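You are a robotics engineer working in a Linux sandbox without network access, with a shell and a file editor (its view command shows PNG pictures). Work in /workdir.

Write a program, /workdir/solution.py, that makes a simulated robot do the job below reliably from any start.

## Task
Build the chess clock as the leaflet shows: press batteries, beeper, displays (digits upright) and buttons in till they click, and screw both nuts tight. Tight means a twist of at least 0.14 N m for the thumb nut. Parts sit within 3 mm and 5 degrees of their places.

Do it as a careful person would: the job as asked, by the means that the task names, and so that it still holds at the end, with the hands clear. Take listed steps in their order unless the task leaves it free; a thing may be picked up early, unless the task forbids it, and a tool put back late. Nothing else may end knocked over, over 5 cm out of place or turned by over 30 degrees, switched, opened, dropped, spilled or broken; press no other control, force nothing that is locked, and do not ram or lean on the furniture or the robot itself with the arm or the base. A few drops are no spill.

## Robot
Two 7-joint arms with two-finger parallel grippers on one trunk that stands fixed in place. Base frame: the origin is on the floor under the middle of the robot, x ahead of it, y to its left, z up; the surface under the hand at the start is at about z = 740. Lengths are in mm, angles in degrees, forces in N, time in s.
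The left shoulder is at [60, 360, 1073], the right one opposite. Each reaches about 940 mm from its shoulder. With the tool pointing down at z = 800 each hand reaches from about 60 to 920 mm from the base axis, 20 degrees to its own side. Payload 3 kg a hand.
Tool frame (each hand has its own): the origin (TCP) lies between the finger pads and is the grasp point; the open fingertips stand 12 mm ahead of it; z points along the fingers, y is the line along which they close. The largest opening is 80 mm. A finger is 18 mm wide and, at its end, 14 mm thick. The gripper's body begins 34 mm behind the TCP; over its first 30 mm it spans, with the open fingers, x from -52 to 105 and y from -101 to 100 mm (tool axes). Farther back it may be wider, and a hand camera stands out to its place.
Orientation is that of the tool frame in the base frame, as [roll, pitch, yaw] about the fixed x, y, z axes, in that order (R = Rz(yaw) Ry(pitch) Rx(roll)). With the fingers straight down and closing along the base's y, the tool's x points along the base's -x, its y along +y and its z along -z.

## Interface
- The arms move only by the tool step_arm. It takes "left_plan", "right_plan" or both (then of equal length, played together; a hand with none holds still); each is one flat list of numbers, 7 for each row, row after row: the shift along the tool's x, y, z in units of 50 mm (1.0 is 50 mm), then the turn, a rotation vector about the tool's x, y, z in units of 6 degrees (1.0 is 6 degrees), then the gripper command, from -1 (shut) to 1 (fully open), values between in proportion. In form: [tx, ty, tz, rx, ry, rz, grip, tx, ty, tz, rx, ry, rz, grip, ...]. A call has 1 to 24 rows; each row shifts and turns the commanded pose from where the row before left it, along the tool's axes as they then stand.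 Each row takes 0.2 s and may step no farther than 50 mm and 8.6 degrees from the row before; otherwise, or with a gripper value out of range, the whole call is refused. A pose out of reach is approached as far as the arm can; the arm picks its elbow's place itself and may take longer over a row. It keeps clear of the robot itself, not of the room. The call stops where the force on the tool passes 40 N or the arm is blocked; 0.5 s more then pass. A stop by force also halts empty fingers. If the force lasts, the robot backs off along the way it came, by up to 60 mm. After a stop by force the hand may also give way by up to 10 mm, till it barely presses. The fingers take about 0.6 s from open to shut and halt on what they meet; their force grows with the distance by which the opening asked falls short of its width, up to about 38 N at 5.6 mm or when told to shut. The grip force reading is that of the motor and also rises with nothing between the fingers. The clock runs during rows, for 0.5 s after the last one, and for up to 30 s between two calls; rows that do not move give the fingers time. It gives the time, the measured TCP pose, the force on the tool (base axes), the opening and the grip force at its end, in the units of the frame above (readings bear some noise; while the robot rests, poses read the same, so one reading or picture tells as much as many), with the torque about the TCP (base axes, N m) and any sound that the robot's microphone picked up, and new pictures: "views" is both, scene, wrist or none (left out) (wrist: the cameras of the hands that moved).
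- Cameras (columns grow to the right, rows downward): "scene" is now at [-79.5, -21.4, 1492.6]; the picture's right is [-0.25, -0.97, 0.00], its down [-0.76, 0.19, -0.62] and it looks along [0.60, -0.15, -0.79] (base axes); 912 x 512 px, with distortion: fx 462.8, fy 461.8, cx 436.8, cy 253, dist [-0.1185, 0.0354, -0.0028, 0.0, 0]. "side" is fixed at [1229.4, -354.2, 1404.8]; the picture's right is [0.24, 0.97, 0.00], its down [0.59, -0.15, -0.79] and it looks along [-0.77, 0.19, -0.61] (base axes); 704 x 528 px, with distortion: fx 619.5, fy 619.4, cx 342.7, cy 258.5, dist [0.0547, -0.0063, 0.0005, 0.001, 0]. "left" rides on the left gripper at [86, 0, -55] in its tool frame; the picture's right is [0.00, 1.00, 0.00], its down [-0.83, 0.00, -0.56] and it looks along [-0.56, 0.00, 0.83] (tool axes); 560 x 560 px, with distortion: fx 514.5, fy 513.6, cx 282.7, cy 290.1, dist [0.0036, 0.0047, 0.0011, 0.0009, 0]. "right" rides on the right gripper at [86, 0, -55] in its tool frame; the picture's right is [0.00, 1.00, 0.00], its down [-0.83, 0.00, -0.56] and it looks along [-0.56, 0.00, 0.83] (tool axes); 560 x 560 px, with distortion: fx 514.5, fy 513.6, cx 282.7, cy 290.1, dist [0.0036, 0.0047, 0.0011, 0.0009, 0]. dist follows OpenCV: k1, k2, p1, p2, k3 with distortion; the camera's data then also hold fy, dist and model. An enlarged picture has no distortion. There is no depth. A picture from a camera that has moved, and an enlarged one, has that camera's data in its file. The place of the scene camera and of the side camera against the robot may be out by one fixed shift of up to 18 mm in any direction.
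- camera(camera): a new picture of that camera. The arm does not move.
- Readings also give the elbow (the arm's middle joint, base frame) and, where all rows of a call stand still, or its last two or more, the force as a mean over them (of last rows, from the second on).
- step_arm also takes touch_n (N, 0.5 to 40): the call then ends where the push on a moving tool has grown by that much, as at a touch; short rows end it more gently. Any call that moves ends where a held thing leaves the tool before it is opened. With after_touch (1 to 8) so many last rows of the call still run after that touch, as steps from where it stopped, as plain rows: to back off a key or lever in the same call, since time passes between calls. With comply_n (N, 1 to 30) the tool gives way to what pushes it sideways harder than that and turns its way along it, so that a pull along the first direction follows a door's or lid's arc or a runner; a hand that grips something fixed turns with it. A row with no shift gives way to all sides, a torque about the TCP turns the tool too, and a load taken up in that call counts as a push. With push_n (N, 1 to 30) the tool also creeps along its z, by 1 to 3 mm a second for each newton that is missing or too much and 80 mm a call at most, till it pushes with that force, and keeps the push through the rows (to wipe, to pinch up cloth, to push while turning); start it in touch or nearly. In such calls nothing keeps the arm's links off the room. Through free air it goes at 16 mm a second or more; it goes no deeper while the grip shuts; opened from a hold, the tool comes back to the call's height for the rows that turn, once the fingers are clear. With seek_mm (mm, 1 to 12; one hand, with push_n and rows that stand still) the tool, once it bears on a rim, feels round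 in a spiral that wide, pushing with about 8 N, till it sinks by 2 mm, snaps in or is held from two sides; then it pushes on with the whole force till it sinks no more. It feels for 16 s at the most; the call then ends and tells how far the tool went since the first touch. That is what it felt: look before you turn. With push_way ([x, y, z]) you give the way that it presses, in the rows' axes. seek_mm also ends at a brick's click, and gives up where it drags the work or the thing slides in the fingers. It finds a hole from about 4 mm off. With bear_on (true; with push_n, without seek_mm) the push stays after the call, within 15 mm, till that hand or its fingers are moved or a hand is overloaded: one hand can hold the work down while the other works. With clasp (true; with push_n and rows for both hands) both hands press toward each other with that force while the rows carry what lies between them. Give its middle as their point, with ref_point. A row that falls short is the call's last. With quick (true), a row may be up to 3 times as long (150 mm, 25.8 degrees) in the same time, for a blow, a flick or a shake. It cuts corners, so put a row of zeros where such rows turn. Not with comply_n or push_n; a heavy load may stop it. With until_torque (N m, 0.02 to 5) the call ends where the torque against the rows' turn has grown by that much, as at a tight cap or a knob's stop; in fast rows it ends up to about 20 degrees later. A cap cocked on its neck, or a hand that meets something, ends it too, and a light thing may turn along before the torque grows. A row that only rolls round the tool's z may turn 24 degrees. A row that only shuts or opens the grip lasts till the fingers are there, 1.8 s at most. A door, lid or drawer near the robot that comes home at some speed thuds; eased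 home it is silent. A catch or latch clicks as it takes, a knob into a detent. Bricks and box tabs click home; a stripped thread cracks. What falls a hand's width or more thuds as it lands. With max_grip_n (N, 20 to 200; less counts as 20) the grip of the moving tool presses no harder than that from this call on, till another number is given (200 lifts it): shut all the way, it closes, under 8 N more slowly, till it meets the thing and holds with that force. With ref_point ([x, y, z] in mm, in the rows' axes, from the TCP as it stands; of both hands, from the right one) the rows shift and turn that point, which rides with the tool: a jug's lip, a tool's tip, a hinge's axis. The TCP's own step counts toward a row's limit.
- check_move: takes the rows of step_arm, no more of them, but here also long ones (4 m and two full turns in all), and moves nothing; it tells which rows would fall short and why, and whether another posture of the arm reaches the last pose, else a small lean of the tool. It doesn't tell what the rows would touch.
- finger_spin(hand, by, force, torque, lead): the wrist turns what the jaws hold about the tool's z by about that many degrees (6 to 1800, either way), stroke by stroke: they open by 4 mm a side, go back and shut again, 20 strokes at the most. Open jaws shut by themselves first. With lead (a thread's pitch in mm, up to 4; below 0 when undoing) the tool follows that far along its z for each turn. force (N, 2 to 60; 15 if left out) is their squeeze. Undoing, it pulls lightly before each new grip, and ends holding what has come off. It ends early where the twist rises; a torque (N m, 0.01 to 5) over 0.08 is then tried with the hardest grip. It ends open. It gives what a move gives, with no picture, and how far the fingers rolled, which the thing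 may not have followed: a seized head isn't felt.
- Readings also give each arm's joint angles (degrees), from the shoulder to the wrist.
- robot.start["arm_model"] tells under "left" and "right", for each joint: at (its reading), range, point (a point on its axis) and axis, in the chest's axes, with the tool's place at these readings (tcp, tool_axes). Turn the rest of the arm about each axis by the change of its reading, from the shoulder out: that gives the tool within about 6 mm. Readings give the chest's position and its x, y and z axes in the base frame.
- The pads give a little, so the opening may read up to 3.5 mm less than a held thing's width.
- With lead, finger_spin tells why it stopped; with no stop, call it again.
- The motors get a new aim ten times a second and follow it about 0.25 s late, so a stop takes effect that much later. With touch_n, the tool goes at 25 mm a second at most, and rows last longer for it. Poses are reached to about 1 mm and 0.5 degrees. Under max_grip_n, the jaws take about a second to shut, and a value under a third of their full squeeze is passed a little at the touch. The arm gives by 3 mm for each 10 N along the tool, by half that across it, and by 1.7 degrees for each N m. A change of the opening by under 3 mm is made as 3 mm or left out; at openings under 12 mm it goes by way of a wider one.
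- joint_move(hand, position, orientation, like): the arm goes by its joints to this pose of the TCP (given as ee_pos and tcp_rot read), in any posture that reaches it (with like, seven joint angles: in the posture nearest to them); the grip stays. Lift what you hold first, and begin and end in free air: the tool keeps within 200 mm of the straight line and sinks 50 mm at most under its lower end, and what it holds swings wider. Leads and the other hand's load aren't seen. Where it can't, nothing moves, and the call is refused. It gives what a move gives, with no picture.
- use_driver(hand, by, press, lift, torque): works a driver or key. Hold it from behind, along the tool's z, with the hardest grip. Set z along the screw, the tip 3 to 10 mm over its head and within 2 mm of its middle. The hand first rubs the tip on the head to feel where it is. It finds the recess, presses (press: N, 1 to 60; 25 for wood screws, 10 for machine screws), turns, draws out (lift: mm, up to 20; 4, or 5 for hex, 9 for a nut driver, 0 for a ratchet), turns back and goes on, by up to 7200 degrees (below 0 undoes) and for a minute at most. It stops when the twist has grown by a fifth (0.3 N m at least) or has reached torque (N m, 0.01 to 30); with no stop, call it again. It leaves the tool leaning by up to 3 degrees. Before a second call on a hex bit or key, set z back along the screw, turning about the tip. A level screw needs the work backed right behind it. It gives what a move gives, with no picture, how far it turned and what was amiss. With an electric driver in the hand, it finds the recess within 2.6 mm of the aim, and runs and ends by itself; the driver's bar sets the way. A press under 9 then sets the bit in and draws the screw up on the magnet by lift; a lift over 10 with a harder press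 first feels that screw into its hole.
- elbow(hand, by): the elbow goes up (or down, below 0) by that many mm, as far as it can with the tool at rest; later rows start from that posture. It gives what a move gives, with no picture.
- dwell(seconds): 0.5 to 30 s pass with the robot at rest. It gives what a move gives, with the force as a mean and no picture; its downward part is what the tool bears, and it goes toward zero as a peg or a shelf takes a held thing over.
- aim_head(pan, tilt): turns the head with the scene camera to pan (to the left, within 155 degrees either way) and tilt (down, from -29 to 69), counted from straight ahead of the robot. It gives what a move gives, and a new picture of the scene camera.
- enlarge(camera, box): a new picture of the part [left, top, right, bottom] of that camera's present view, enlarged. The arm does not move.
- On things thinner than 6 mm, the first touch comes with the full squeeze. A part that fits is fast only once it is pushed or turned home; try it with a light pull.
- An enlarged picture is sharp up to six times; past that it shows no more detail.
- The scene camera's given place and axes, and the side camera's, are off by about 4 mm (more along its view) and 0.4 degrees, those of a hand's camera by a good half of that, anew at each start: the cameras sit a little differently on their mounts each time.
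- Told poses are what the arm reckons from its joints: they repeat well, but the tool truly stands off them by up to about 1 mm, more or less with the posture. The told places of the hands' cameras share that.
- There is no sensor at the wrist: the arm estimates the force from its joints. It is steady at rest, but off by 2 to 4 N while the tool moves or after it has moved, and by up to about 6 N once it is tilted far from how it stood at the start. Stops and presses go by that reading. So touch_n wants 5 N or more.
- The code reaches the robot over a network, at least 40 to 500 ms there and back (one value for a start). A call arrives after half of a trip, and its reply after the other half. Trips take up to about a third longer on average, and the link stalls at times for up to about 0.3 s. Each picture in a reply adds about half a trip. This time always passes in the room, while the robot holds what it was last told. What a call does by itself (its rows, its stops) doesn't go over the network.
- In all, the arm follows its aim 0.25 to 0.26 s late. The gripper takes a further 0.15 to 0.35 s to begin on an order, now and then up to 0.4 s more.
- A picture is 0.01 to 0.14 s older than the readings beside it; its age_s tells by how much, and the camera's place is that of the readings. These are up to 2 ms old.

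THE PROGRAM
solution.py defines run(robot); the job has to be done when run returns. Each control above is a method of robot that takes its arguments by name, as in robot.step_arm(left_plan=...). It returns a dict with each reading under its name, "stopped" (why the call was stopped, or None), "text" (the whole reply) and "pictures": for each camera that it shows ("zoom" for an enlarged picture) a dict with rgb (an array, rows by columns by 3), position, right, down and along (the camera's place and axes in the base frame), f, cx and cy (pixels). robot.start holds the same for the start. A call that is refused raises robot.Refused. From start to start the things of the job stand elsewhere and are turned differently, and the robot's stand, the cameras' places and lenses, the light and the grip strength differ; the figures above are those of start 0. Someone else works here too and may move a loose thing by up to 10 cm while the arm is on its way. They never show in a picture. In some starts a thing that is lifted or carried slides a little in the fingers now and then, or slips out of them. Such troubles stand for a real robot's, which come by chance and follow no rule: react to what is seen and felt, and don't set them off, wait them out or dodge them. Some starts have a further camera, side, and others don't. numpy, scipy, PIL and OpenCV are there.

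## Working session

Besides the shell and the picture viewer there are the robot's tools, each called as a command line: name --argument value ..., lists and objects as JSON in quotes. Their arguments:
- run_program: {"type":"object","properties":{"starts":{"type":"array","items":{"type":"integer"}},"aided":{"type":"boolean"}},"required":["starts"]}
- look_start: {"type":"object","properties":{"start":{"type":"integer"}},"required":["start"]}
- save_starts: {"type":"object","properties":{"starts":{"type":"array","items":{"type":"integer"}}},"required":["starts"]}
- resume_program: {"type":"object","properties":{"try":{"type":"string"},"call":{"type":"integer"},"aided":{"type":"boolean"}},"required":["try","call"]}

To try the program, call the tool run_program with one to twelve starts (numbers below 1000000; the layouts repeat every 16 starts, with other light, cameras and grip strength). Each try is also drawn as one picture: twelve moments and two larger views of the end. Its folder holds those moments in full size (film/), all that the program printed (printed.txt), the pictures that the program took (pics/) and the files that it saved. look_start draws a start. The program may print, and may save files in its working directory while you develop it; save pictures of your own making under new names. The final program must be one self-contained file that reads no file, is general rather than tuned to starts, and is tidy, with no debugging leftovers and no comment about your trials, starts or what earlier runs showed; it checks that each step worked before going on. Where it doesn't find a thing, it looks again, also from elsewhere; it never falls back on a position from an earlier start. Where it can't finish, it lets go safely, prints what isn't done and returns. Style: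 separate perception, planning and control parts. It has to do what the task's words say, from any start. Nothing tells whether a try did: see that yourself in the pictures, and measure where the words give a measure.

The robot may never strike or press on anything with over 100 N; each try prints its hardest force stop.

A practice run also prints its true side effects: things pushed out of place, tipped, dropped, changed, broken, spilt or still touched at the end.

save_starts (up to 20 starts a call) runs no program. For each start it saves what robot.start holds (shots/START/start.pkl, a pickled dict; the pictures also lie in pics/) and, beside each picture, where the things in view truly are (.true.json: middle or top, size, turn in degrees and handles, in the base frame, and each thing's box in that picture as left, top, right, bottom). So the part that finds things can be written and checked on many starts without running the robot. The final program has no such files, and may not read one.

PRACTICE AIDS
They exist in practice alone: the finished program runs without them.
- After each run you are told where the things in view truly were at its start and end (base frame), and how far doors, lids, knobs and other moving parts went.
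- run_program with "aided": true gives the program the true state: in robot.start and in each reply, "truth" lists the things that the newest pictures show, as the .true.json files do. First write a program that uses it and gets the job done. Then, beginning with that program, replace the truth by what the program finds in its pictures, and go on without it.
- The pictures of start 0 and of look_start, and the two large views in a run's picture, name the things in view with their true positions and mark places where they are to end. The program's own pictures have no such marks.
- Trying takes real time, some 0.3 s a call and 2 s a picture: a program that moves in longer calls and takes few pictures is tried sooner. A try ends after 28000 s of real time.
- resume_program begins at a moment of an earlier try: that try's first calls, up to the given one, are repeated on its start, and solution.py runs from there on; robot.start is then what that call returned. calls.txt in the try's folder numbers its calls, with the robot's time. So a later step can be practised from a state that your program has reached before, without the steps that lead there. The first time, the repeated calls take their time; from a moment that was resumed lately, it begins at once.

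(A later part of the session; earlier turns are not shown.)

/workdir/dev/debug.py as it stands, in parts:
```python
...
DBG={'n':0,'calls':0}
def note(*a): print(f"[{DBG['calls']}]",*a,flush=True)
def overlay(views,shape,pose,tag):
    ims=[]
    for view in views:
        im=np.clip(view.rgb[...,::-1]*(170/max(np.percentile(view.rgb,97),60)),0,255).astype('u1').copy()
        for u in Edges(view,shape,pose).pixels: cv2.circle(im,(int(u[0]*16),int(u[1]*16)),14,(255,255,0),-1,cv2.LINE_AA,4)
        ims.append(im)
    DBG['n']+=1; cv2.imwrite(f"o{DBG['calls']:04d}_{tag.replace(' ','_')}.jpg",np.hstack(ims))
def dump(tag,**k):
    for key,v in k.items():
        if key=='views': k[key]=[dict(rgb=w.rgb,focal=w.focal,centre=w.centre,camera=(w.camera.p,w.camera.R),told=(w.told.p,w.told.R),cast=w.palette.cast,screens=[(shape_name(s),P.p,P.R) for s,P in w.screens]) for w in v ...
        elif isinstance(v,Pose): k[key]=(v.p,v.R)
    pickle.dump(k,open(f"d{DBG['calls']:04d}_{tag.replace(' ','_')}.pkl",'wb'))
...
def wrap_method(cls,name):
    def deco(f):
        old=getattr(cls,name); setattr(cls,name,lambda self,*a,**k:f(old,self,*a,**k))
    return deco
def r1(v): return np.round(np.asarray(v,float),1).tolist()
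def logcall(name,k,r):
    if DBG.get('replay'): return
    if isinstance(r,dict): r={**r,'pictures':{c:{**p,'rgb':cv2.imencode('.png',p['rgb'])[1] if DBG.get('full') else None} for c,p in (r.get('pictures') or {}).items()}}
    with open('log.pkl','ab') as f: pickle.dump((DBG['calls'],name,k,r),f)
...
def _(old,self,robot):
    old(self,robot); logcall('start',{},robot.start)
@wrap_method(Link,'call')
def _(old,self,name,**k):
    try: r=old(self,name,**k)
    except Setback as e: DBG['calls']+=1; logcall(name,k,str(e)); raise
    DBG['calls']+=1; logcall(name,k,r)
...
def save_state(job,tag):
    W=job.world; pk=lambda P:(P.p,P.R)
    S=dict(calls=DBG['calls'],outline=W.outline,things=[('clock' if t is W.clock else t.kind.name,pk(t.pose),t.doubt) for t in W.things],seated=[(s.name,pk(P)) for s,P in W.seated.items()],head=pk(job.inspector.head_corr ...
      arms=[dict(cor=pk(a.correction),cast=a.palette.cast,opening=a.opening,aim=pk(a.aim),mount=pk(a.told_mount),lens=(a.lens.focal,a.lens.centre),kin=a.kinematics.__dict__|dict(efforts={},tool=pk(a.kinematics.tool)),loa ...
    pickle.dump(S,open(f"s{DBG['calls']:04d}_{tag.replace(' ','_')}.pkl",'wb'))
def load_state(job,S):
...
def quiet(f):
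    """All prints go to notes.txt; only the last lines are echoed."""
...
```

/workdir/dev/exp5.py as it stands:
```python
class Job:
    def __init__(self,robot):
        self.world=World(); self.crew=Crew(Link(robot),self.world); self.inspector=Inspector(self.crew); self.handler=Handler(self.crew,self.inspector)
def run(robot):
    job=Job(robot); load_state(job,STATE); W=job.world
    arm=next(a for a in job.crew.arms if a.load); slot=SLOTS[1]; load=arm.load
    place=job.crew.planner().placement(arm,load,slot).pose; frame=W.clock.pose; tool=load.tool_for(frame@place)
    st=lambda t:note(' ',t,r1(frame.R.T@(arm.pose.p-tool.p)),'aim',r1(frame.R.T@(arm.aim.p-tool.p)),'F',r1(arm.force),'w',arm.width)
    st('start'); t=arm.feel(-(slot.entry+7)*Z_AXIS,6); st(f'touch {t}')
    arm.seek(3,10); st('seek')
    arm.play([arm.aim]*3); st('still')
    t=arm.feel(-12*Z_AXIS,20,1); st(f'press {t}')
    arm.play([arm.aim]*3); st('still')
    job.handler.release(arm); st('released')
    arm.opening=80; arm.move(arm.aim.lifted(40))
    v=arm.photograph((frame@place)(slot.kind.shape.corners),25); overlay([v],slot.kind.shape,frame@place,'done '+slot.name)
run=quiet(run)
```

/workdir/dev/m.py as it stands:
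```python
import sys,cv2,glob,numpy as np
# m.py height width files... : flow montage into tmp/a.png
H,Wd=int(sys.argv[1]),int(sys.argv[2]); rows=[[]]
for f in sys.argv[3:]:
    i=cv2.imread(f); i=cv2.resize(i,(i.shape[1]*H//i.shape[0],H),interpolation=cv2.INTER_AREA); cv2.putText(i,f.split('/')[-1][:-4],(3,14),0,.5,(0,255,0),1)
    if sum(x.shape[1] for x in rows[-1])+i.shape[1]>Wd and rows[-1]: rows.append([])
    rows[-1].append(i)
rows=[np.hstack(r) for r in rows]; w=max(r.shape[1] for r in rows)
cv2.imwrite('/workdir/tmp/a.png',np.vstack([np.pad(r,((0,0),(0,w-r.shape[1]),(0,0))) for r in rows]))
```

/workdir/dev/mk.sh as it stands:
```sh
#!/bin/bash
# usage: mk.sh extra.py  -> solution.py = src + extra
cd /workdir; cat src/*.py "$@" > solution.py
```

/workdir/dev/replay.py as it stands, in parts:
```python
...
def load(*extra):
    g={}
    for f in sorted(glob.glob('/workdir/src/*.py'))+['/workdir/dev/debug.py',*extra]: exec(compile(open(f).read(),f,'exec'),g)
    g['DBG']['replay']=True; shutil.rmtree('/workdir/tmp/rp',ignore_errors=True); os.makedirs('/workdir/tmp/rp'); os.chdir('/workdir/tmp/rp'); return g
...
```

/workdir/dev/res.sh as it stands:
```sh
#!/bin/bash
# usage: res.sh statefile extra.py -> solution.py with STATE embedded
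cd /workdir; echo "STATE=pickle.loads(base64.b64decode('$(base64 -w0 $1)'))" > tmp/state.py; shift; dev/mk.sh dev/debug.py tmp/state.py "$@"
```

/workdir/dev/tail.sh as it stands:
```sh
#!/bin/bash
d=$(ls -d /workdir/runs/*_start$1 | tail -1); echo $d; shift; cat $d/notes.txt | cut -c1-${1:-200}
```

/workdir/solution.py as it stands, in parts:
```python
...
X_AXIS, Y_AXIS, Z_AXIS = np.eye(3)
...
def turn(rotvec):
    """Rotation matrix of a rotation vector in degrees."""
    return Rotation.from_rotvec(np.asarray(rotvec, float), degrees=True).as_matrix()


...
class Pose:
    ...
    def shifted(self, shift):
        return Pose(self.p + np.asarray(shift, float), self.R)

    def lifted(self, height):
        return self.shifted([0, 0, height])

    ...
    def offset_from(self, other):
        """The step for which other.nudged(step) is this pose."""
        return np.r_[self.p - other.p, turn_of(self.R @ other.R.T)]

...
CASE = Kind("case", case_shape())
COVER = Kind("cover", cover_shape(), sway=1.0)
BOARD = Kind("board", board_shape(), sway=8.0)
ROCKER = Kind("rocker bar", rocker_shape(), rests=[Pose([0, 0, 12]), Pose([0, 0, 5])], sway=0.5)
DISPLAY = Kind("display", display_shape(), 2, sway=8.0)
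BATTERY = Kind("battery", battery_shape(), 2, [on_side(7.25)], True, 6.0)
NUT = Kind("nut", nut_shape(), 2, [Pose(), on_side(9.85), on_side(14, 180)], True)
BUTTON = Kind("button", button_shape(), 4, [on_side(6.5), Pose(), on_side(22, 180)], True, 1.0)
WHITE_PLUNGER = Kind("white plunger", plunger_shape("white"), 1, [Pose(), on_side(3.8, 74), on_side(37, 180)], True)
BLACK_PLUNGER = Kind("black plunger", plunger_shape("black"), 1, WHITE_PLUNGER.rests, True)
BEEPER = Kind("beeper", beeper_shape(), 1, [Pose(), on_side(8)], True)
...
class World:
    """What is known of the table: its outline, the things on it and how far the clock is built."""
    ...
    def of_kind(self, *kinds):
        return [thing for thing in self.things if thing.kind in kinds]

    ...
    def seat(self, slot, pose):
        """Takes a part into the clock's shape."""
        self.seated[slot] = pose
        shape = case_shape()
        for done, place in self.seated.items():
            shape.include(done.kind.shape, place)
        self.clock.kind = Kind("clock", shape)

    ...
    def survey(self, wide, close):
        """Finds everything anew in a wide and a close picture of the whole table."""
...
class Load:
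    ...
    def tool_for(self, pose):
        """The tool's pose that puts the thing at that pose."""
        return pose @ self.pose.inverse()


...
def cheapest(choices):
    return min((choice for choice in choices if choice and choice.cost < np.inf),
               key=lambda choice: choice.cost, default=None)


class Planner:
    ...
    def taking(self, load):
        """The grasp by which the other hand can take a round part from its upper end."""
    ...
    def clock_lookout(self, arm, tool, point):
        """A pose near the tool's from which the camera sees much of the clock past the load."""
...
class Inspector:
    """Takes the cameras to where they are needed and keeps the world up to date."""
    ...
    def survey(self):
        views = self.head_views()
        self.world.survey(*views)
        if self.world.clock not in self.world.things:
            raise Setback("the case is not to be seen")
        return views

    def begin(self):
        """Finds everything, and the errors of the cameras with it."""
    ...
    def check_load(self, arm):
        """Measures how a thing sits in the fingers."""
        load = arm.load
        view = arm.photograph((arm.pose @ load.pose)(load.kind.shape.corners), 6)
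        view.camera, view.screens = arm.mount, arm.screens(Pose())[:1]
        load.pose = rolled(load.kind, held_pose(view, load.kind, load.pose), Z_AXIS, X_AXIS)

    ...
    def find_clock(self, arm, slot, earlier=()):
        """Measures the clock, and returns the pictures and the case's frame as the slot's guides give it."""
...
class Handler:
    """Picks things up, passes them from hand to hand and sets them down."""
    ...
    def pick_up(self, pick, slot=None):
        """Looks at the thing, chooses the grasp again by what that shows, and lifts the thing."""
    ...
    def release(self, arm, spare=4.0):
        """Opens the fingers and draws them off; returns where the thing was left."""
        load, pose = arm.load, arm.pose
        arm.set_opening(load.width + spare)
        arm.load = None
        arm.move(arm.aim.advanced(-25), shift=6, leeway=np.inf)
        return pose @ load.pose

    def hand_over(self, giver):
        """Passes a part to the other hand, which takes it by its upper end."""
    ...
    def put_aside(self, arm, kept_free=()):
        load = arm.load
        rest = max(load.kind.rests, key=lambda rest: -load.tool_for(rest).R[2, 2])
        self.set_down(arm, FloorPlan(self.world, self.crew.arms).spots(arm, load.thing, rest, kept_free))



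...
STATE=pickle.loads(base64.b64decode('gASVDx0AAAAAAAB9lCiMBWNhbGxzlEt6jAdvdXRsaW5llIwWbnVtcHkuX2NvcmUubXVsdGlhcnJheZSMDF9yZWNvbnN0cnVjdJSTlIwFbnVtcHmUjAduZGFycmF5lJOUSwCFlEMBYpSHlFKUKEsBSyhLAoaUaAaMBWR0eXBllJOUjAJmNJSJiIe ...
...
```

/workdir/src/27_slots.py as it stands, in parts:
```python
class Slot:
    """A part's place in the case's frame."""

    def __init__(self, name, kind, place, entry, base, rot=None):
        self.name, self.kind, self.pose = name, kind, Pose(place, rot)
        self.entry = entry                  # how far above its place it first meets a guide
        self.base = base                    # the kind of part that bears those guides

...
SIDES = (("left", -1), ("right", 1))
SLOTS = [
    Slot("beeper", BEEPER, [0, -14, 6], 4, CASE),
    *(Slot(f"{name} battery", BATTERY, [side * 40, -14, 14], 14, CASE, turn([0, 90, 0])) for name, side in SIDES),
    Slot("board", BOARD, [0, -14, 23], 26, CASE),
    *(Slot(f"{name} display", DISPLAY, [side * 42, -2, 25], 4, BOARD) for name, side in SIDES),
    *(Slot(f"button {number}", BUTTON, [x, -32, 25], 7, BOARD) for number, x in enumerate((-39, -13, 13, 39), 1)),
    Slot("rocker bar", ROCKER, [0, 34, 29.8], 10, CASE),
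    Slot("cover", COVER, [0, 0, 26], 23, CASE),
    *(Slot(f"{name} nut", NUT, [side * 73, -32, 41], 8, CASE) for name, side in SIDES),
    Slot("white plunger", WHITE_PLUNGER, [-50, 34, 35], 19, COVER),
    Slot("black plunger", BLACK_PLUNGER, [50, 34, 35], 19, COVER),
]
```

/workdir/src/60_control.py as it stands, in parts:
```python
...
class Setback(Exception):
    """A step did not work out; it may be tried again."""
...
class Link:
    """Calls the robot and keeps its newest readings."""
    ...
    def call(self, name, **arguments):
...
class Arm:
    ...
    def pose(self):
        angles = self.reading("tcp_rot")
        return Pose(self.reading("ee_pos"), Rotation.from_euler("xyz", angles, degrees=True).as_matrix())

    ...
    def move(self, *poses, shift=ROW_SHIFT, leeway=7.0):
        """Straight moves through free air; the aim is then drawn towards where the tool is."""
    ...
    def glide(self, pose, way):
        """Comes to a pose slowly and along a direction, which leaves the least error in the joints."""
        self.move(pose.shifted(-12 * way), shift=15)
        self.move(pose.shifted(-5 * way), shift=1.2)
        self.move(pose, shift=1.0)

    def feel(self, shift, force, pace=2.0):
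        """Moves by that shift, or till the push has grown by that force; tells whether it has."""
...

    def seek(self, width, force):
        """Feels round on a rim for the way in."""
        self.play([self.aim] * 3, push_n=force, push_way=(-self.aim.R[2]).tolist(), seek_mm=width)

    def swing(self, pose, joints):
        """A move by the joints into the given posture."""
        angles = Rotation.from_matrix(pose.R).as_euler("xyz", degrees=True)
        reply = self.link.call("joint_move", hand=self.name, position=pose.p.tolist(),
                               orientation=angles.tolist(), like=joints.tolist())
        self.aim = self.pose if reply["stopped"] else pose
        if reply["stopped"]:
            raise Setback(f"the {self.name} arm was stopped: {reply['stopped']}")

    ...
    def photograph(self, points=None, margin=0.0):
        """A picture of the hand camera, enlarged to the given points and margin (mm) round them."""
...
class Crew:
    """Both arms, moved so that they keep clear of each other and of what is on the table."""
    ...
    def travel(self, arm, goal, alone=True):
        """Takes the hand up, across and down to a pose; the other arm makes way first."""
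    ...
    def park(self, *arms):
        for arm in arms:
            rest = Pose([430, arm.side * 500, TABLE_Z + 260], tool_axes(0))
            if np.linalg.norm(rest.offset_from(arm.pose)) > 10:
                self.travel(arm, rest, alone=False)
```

```bash
cd /workdir; python - <<'E'
s=open('dev/debug.py').read()
s=s.replace("""    old(self,robot); logcall('start',{},robot.start)
""","""    old(self,robot); logcall('start',{},robot.start)
    if 'STATE' in globals():
        pic=dict(rgb=np.random.randint(90,110,(560,560,3)).astype('u1'),f=514.,cx=280.,cy=280.,position=[0,0,0],right=[1,0,0],down=[0,1,0],along=[0,0,1])
        self.readings['pictures']={'left':pic,'right':pic}
""")
open('dev/debug.py','w').write(s)
E
dev/res.sh runs/016_start4/s0122_above_left_battery.pkl dev/exp5.py
```

```text
(no output)
```

resume_program --try "016_start4" --call 122 --aided true

```text
start 4: the program ran to its end; ended at 230 s after 9 calls; force stops 0; side effects: none; picture: runs/020_start4/film.png
truly, at the start (base frame, mm): clock case middle [610.0, -30.0, 764.0], turned -90.0 degrees; circuit board middle [599.0, 169.0, 763.0], turned -168.0 degrees; rocker bar middle [572.0, -230.0, 760.0], turned -90.0 degrees; clock cover middle [790.0, -337.0, 754.0], turned -30.0 degrees; white plunger middle [481.0, -50.0, 758.0], turned 117.0 degrees; black plunger middle [426.0, -258.0, 758.0], turned -174.0 degrees; battery middle [499.0, 58.0, 747.0], turned -48.0 degrees; battery middle [760.0, 169.0, 747.0], turned 135.0 degrees; beeper middle [516.0, -90.0, 747.0], turned 152.0 degrees; clock display middle [433.0, 202.0, 747.0], turned 110.0 degrees; clock display middle [698.0, 4.0, 747.0], turned 77.0 degrees; push button middle [760.0, -60.0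, 746.0], turned -87.0 degrees; push button middle [541.0, -288.0, 754.0], turned -166.0 degrees; push button middle [548.0, -136.0, 746.0], turned -2.0 degrees; push button middle [690.0, -477.0, 746.0], turned -175.0 degrees; thumb nut middle [449.0, -437.0, 747.0], turned 173.0 degrees
truly, at the end (base frame, mm): clock case middle [610.0, -31.0, 764.0], turned -90.0 degrees; circuit board middle [599.0, 169.0, 763.0], turned -168.0 degrees; rocker bar middle [572.0, -230.0, 760.0], turned -90.0 degrees; clock cover middle [790.0, -337.0, 754.0], turned -30.0 degrees; white plunger middle [481.0, -50.0, 758.0], turned 117.0 degrees; black plunger middle [426.0, -258.0, 758.0], turned -174.0 degrees; battery middle [499.0, 58.0, 747.0], turned -48.0 degrees; battery middle [596.0, 9.0, 762.0], turned 90.0 degrees; beeper middle [596.0, -31.0, 753.0], turned 104.0 degrees; clock display middle [433.0, 202.0, 747.0], turned 110.0 degrees; clock display middle [698.0, 4.0, 747.0], turned 77.0 degrees; push button middle [760.0, -60.0, 746.0], turned -87.0 degrees; push button middle [541.0, -288.0, 754.0], turned -166.0 degrees; push button middle [548.0, -136.0, 746.0], turned -2.0 degrees; push button middle [690.0, -477.0, 746.0], turned -175.0 degrees; thumb nut middle [449.0, -437.0, 747.0], turned 173.0 degrees
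[126]   press True [-0.8, 1.4, 8.2] aim [-0.7, 1.7, 8.2] F [-1.6, 0.0, 3.9] w 13.4
[127]   still [-0.8, 1.4, 8.2] aim [-0.7, 1.7, 8.2] F [-2.4, 0.3, 3.4] w 13.4
[129]   released [-1.3, 1.6, 33.1] aim [-1.5, 1.6, 33.1] F [1.7, -0.2, 0.1] w 18.3
```

```bash
cd /workdir; dev/tail.sh 4 330
```

```text
/workdir/runs/020_start4
[122]   start [0.1, 0.6, 17.5] aim [0.3, 1.5, 16.9] F [0.9, -1.0, -0.3] w 13.2
[123]   touch True [0.1, 0.6, 15.3] aim [0.3, 1.5, 15.3] F [-1.1, 1.9, 3.7] w 13.2
[124]    ! step_arm  stopped in row 3 (left hand): it sank and bears again, or is held from two sides; the commanded pose is now th
[124]     ['the left tool went since the first touch: [0.8, 0.9, -5.7]', 'stopped in row 3 (left hand): it sank and bears again, or is held from two sides; the commanded pose is now the measured one']
[124]   seek [-0.7, 1.7, 9.4] aim [-0.7, 1.7, 9.4] F [-1.6, 0.1, 4.8] w 13.2
[125]   still [-0.7, 1.6, 9.4] aim [-0.7, 1.7, 9.4] F [-0.5, -0.3, 3.0] w 13.2
[126]   press True [-0.8, 1.4, 8.2] aim [-0.7, 1.7, 8.2] F [-1.6, 0.0, 3.9] w 13.4
[127]   still [-0.8, 1.4, 8.2] aim [-0.7, 1.7, 8.2] F [-2.4, 0.3, 3.4] w 13.4
[129]   released [-1.3, 1.6, 33.1] aim [-1.5, 1.6, 33.1] F [1.7, -0.2, 0.1] w 18.3
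```

```bash
cd /workdir; ls runs/020_start4 runs/020_start4/pics; python dev/m.py 700 1400 runs/020_start4/o*.jpg runs/016_start4/o0*done_right_battery.jpg
```

```text
runs/020_start4:
calls.txt
film
film.png
log.pkl
notes.txt
o0131_done_left_battery.jpg
pics
printed.txt
solution.py

runs/020_start4/pics:
162_zoom.json
162_zoom.png
```

View /workdir/tmp/a.png

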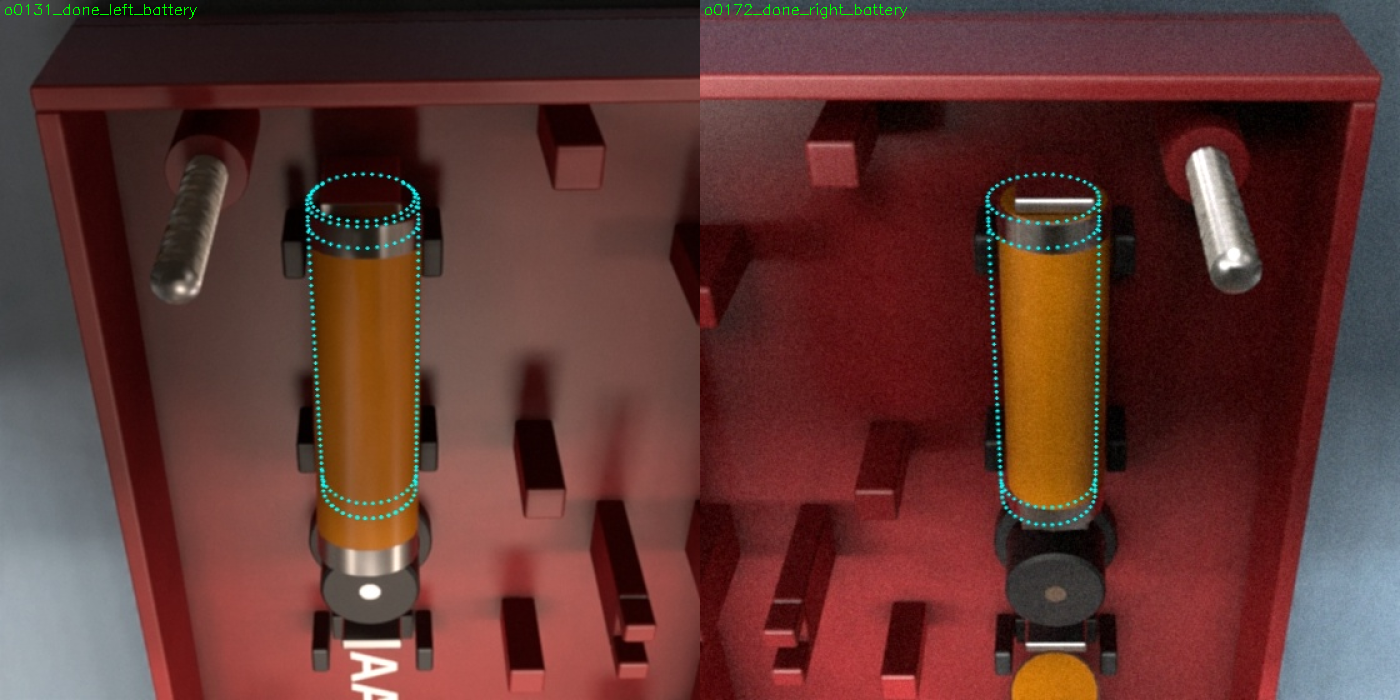

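```bash
cd /workdir; grep -n -A8 "steady" runs/016_start4/notes.txt | head -8 | cut -c1-160
python - <<'E'
s=open('src/60_control.py').read()
old=s[s.index("    def seek(self"):s.index("    def swing(self")]
new='''    def height_over(self, pose):
        return float(self.pose.p[2] - pose.p[2])

'''
s=s.replace(old,new)
open('src/60_control.py','w').write(s)
s=open('src/27_slots.py').read()
s=s.replace('''    def __init__(self, name, kind, place, entry, base, rot=None):''','''    def __init__(self, name, kind, place, entry, catch, base, rot=None):''')
s=s.replace('''        self.base = base ''','''        self.catch = catch                  # lower than this, it has passed all the guides' rims
        self.base = base ''')
s=s[:s.index("SLOTS = [")]+'''SLOTS = [
    Slot("beeper", BEEPER, [0, -14, 6], 4, 4.5, CASE),
    *(Slot(f"{name} battery", BATTERY, [side * 40, -14, 14.7], 14, 6, CASE, turn([0, 90, 0])) for name, side in SIDES),
    Slot("board", BOARD, [0, -14, 23], 26, 1.5, CASE),
    *(Slot(f"{name} display", DISPLAY, [side * 42, -2, 25], 4, 4.5, BOARD) for name, side in SIDES),
    *(Slot(f"button {number}", BUTTON, [x, -32, 25], 7, 5, BOARD) for number, x in enumerate((-39, -13, 13, 39), 1)),
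    Slot("rocker bar", ROCKER, [0, 34, 29.8], 10, 2, CASE),
    Slot("cover", COVER, [0, 0, 26], 23, 1.5, CASE),
    *(Slot(f"{name} nut", NUT, [side * 73, -32, 41], 8, 9, CASE) for name, side in SIDES),
    Slot("white plunger", WHITE_PLUNGER, [-50, 34, 35], 19, 8, COVER),
    Slot("black plunger", BLACK_PLUNGER, [50, 34, 35], 19, 8, COVER),
]
CLICKING = (BEEPER, BATTERY, DISPLAY, BUTTON)


'''
open('src/27_slots.py','w').write(s)
E
cat > src/66_fitter.py <<'E'
class Fitter:
    """Puts the part that a hand holds into its place in the clock."""

    SEARCH = [(0, 0), (1, 0), (-1, 0), (0, 1), (0, -1), (1, 1), (-1, -1), (1, -1), (-1, 1), (2, 0), (-2, 0)]

    def __init__(self, crew, inspector, handler):
        self.crew, self.inspector, self.handler, self.world = crew, inspector, handler, crew.world

    def placement(self, arm, slot):
        placement = self.crew.planner().placement(arm, arm.load, slot)
        if placement is None:
            raise Setback(f"the {slot.name} cannot be put in as it is held")
        return placement.pose

    def align(self, arm, slot):
        """Brings the load over its slot; returns its place and the case's frame."""
        clock = self.world.clock
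        place = self.placement(arm, slot)
        lookout = self.crew.planner().clock_lookout(arm, arm.load.tool_for(clock.pose @ place), clock.pose(place.p))
        if lookout is None:
            raise Setback("there is no room to look at the clock")
        self.crew.travel(arm, lookout)
        self.inspector.check_load(arm)
        views, frame = self.inspector.find_clock(arm, slot)
        tool = arm.load.tool_for(frame @ place)
        arm.move(tool.lifted(90), tool.lifted(slot.entry + 20))
        self.inspector.check_load(arm)
        _, frame = self.inspector.find_clock(arm, slot, views)
        return place, frame

    def lower(self, arm, slot, tool, frame):
        """Lets the load down into its guides, trying a little to each side where it meets their rims."""
        arm.glide(tool.lifted(slot.entry + 2.5), -Z_AXIS)
        for x, y in self.SEARCH:
            if x or y:
                beside = tool.shifted(0.7 * frame.R @ [x, y, 0])
                arm.move(arm.aim.lifted(5), beside.lifted(arm.height_over(tool) + 5), beside.lifted(arm.height_over(tool) + 2), shift=1.5)
            arm.feel(-(arm.height_over(tool) + 3.5) * Z_AXIS, 6, 1.2)
            if arm.height_over(tool) < slot.catch:
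                return
        raise Setback(f"the {slot.name} does not go in")

    def click(self, arm, tool):
        """Presses harder and harder till the part clicks; tells whether it has."""
        sounds = self.crew.link.sounds
        for force in (12, 20, 30):
            if not sounds:
                arm.feel(-(2 + force / 2) * Z_AXIS, force, 1.0)
        return bool(sounds)

    def screw(self, arm):
        reply = self.crew.link.call("finger_spin", hand=arm.name, by=1800, force=15, torque=0.2, lead=1.0)
        arm.aim, arm.opening, arm.load = arm.pose, arm.width, None
        arm.move(arm.aim.lifted(25), shift=6)

    def install(self, arm, slot):
        place, frame = self.align(arm, slot)
        tool = arm.load.tool_for(frame @ place)
        self.crew.link.sounds.clear()
        self.lower(arm, slot, tool, frame)
        if slot.kind is NUT:
            self.screw(arm)
        else:
            if slot.kind in CLICKING:
                self.click(arm, tool)
            self.handler.release(arm)
        self.world.seat(slot, place)


E
cat > src/70_job.py <<'E'
# ======================================================================================
# The job
# ======================================================================================


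class Job:
    """The leaflet's steps in their order, each tried again after a setback."""

    def __init__(self, robot):
        self.world = World()
        self.crew = Crew(Link(robot), self.world)
        self.inspector = Inspector(self.crew)
        self.handler = Handler(self.crew, self.inspector)
        self.fitter = Fitter(self.crew, self.inspector, self.handler)

    def fetch(self, slot):
        """Gets a part into a hand that can put it into the slot."""
        for _ in range(3):
            planner = self.crew.planner(lenient=True)
            pick = cheapest(planner.pick(thing, slot) for thing in self.world.of_kind(slot.kind))
            if pick is None:
                raise Setback(f"no {slot.kind.name} is to be had")
            self.handler.pick_up(pick, slot)
            arm, planner = pick.arm, self.crew.planner()
            if not planner.placement(arm, arm.load, slot) and planner.taking(arm.load):
                arm = self.handler.hand_over(arm)
            if planner.placement(arm, arm.load, slot):
                return arm
            self.handler.put_aside(arm)
        raise Setback(f"the {slot.name} cannot be brought to the clock")

    def install(self, slot):
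        self.fitter.install(self.fetch(slot), slot)

    def recover(self):
        for arm in self.crew.arms:
            if arm.load and arm.width < arm.load.width - 4:
                arm.load = None
            if arm.load:
                self.handler.put_aside(arm)
        self.inspector.survey()

    def persist(self, step, *arguments):
        for attempt in range(3):
            try:
                if attempt:
                    self.recover()
                return step(*arguments)
            except Setback as setback:
                print(f"Setback: {setback}.")
        raise Setback("too many setbacks")


E
cat >> dev/debug.py <<'E'
@wrap_method(Fitter,'lower')
def _(old,self,arm,slot,tool,frame):
    DBG['ref']=(tool,frame); save_state(DBG['job'],'above '+slot.name); note(' frame',r1(frame.offset_from(self.world.clock.pose))); old(self,arm,slot,tool,frame)
@wrap_method(Arm,'feel')
def _(old,self,shift,force,pace=2.0):
    t=old(self,shift,force,pace)
    if DBG.get('ref') and self.load: tool,frame=DBG['ref']; note('  feel',force,t,r1(frame.R.T@(self.pose.p-tool.p)),'F',r1(self.force),'w',self.width)
    return t
@wrap_method(Job,'__init__')
def _(old,self,robot):
    old(self,robot); DBG['job']=self
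    if 'STATE' in globals(): load_state(self,STATE)
@wrap_method(Job,'install')
def _(old,self,slot):
    note('==',slot.name); old(self,slot); DBG['ref']=None; save_state(self,slot.name)
@wrap_method(Handler,'pick_up')
def _(old,self,pick,slot=None):
    DBG['ref']=None; note(' pick',pick.thing.kind.name,pick.arm.name,round(pick.cost),r1(pick.thing.centre)); return old(self,pick,slot)
E
cat > dev/exp2.py <<'E'
@wrap_method(Fitter,'install')
def _(old,self,arm,slot):
    old(self,arm,slot); P=self.world.clock.pose@self.world.seated[slot]
    arm.opening=80; arm.move(arm.aim.lifted(40))
    v=arm.photograph(P(slot.kind.shape.corners),25); overlay([v],slot.kind.shape,P,'done '+slot.name); dump('done',views=[v],kind=slot.kind.name,pose=P)
def run(robot):
    job=Job(robot)
    if 'STATE' not in globals(): job.inspector.begin(); save_state(job,'begun')
    for slot in SLOTS:
        if slot not in job.world.seated: job.persist(job.install,slot)
    job.crew.park(*job.crew.arms)
run=quiet(run)
E
dev/mk.sh dev/debug.py dev/exp2.py; python -c "exec(open('solution.py').read())"
```

```text
11:[82]   steady [-0.6, 0.1, 6.2] F [-0.4, -1.0, 2.8] w 14.6
12-[83]   touch True [-1.2, 0.6, 2.4] F [0.3, 1.6, 1.9] w 14.8
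13-[86]  push 12 [-1.3, 0.6, 0.2] [-0.3, 2.9, 4.6]
14-[87]    ! step_arm snap 
15-[89]  push 20 [-1.6, 0.7, -0.8] [-0.2, 2.5, 6.3]
16-[93] left battery left 4 [759.7, 168.9, 747.1]
17-[101]  measured battery [759.0, 168.8, 747.2] tilt90.0 d [-0.0, 0.0, 0.1] sup [0.62, 0.76]
18-[109]  grip left battery 13.2 at [0.0, 0.0, 8.0]
```

run_program --starts '[4]' --aided true

```text
start 4: the program ran to its end; ended at 1870 s after 917 calls; force stops 0; side effects: none; picture: runs/021_start4/film.png
truly, at the start (base frame, mm): clock case middle [610.0, -30.0, 764.0], turned -90.0 degrees; circuit board middle [599.0, 169.0, 763.0], turned -168.0 degrees; rocker bar middle [572.0, -230.0, 760.0], turned -90.0 degrees; clock cover middle [790.0, -337.0, 754.0], turned -30.0 degrees; white plunger middle [481.0, -50.0, 758.0], turned 117.0 degrees; black plunger middle [426.0, -258.0, 758.0], turned -174.0 degrees; battery middle [499.0, 58.0, 747.0], turned -48.0 degrees; battery middle [760.0, 169.0, 747.0], turned 135.0 degrees; beeper middle [516.0, -90.0, 747.0], turned 152.0 degrees; clock display middle [433.0, 202.0, 747.0], turned 110.0 degrees; clock display middle [698.0, 4.0, 747.0], turned 77.0 degrees; push button middle [760.0, -60.0, 746.0], turned -87.0 degrees; push button middle [541.0, -288.0, 754.0], turned -166.0 degrees; push button middle [548.0, -136.0, 746.0], turned -2.0 degrees; push button middle [690.0, -477.0, 746.0], turned -175.0 degrees; thumb nut middle [449.0, -437.0, 747.0], turned 173.0 degrees
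truly, at the end (base frame, mm): clock case middle [604.0, -31.0, 764.0], turned -88.0 degrees; circuit board middle [590.0, -32.0, 770.0], turned -89.0 degrees; rocker bar middle [637.0, -31.0, 770.0], turned -89.0 degrees; clock cover middle [604.0, -31.0, 780.0], turned -88.0 degrees; white plunger middle [444.0, -7.0, 751.0], turned 40.0 degrees; black plunger middle [426.0, -258.0, 758.0], turned -174.0 degrees; battery middle [591.0, -72.0, 755.0], turned -89.0 degrees; battery middle [589.0, 8.0, 755.0], turned 92.0 degrees; beeper middle [590.0, -32.0, 755.0], turned 92.0 degrees; clock display middle [603.0, -73.0, 773.0], turned -89.0 degrees; clock display middle [601.0, 11.0, 773.0], turned -89.0 degrees; push button middle [572.0, -45.0, 777.0], turned 129.0 degrees; push button middle [572.0, -19.0, 777.0], turned 40.0 degrees; push button middle [573.0, -71.0, 777.0], turned 102.0 degrees; push button middle [571.0, 7.0, 777.0], turned 168.0 degrees; thumb nut middle [449.0, -437.0, 747.0], turned 173.0 degrees
solution.py:2237: UserWarning: Gimbal lock detected. Setting third angle to zero since it is not possible to uniquely determine all angles.
  old=getattr(cls,name); setattr(cls,name,lambda self,*a,**k:f(old,self,*a,**k))
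  File "solution.py", line 2211, in persist
    raise Setback("too many setbacks")
<run_path>.Setback: too many setbacks
```

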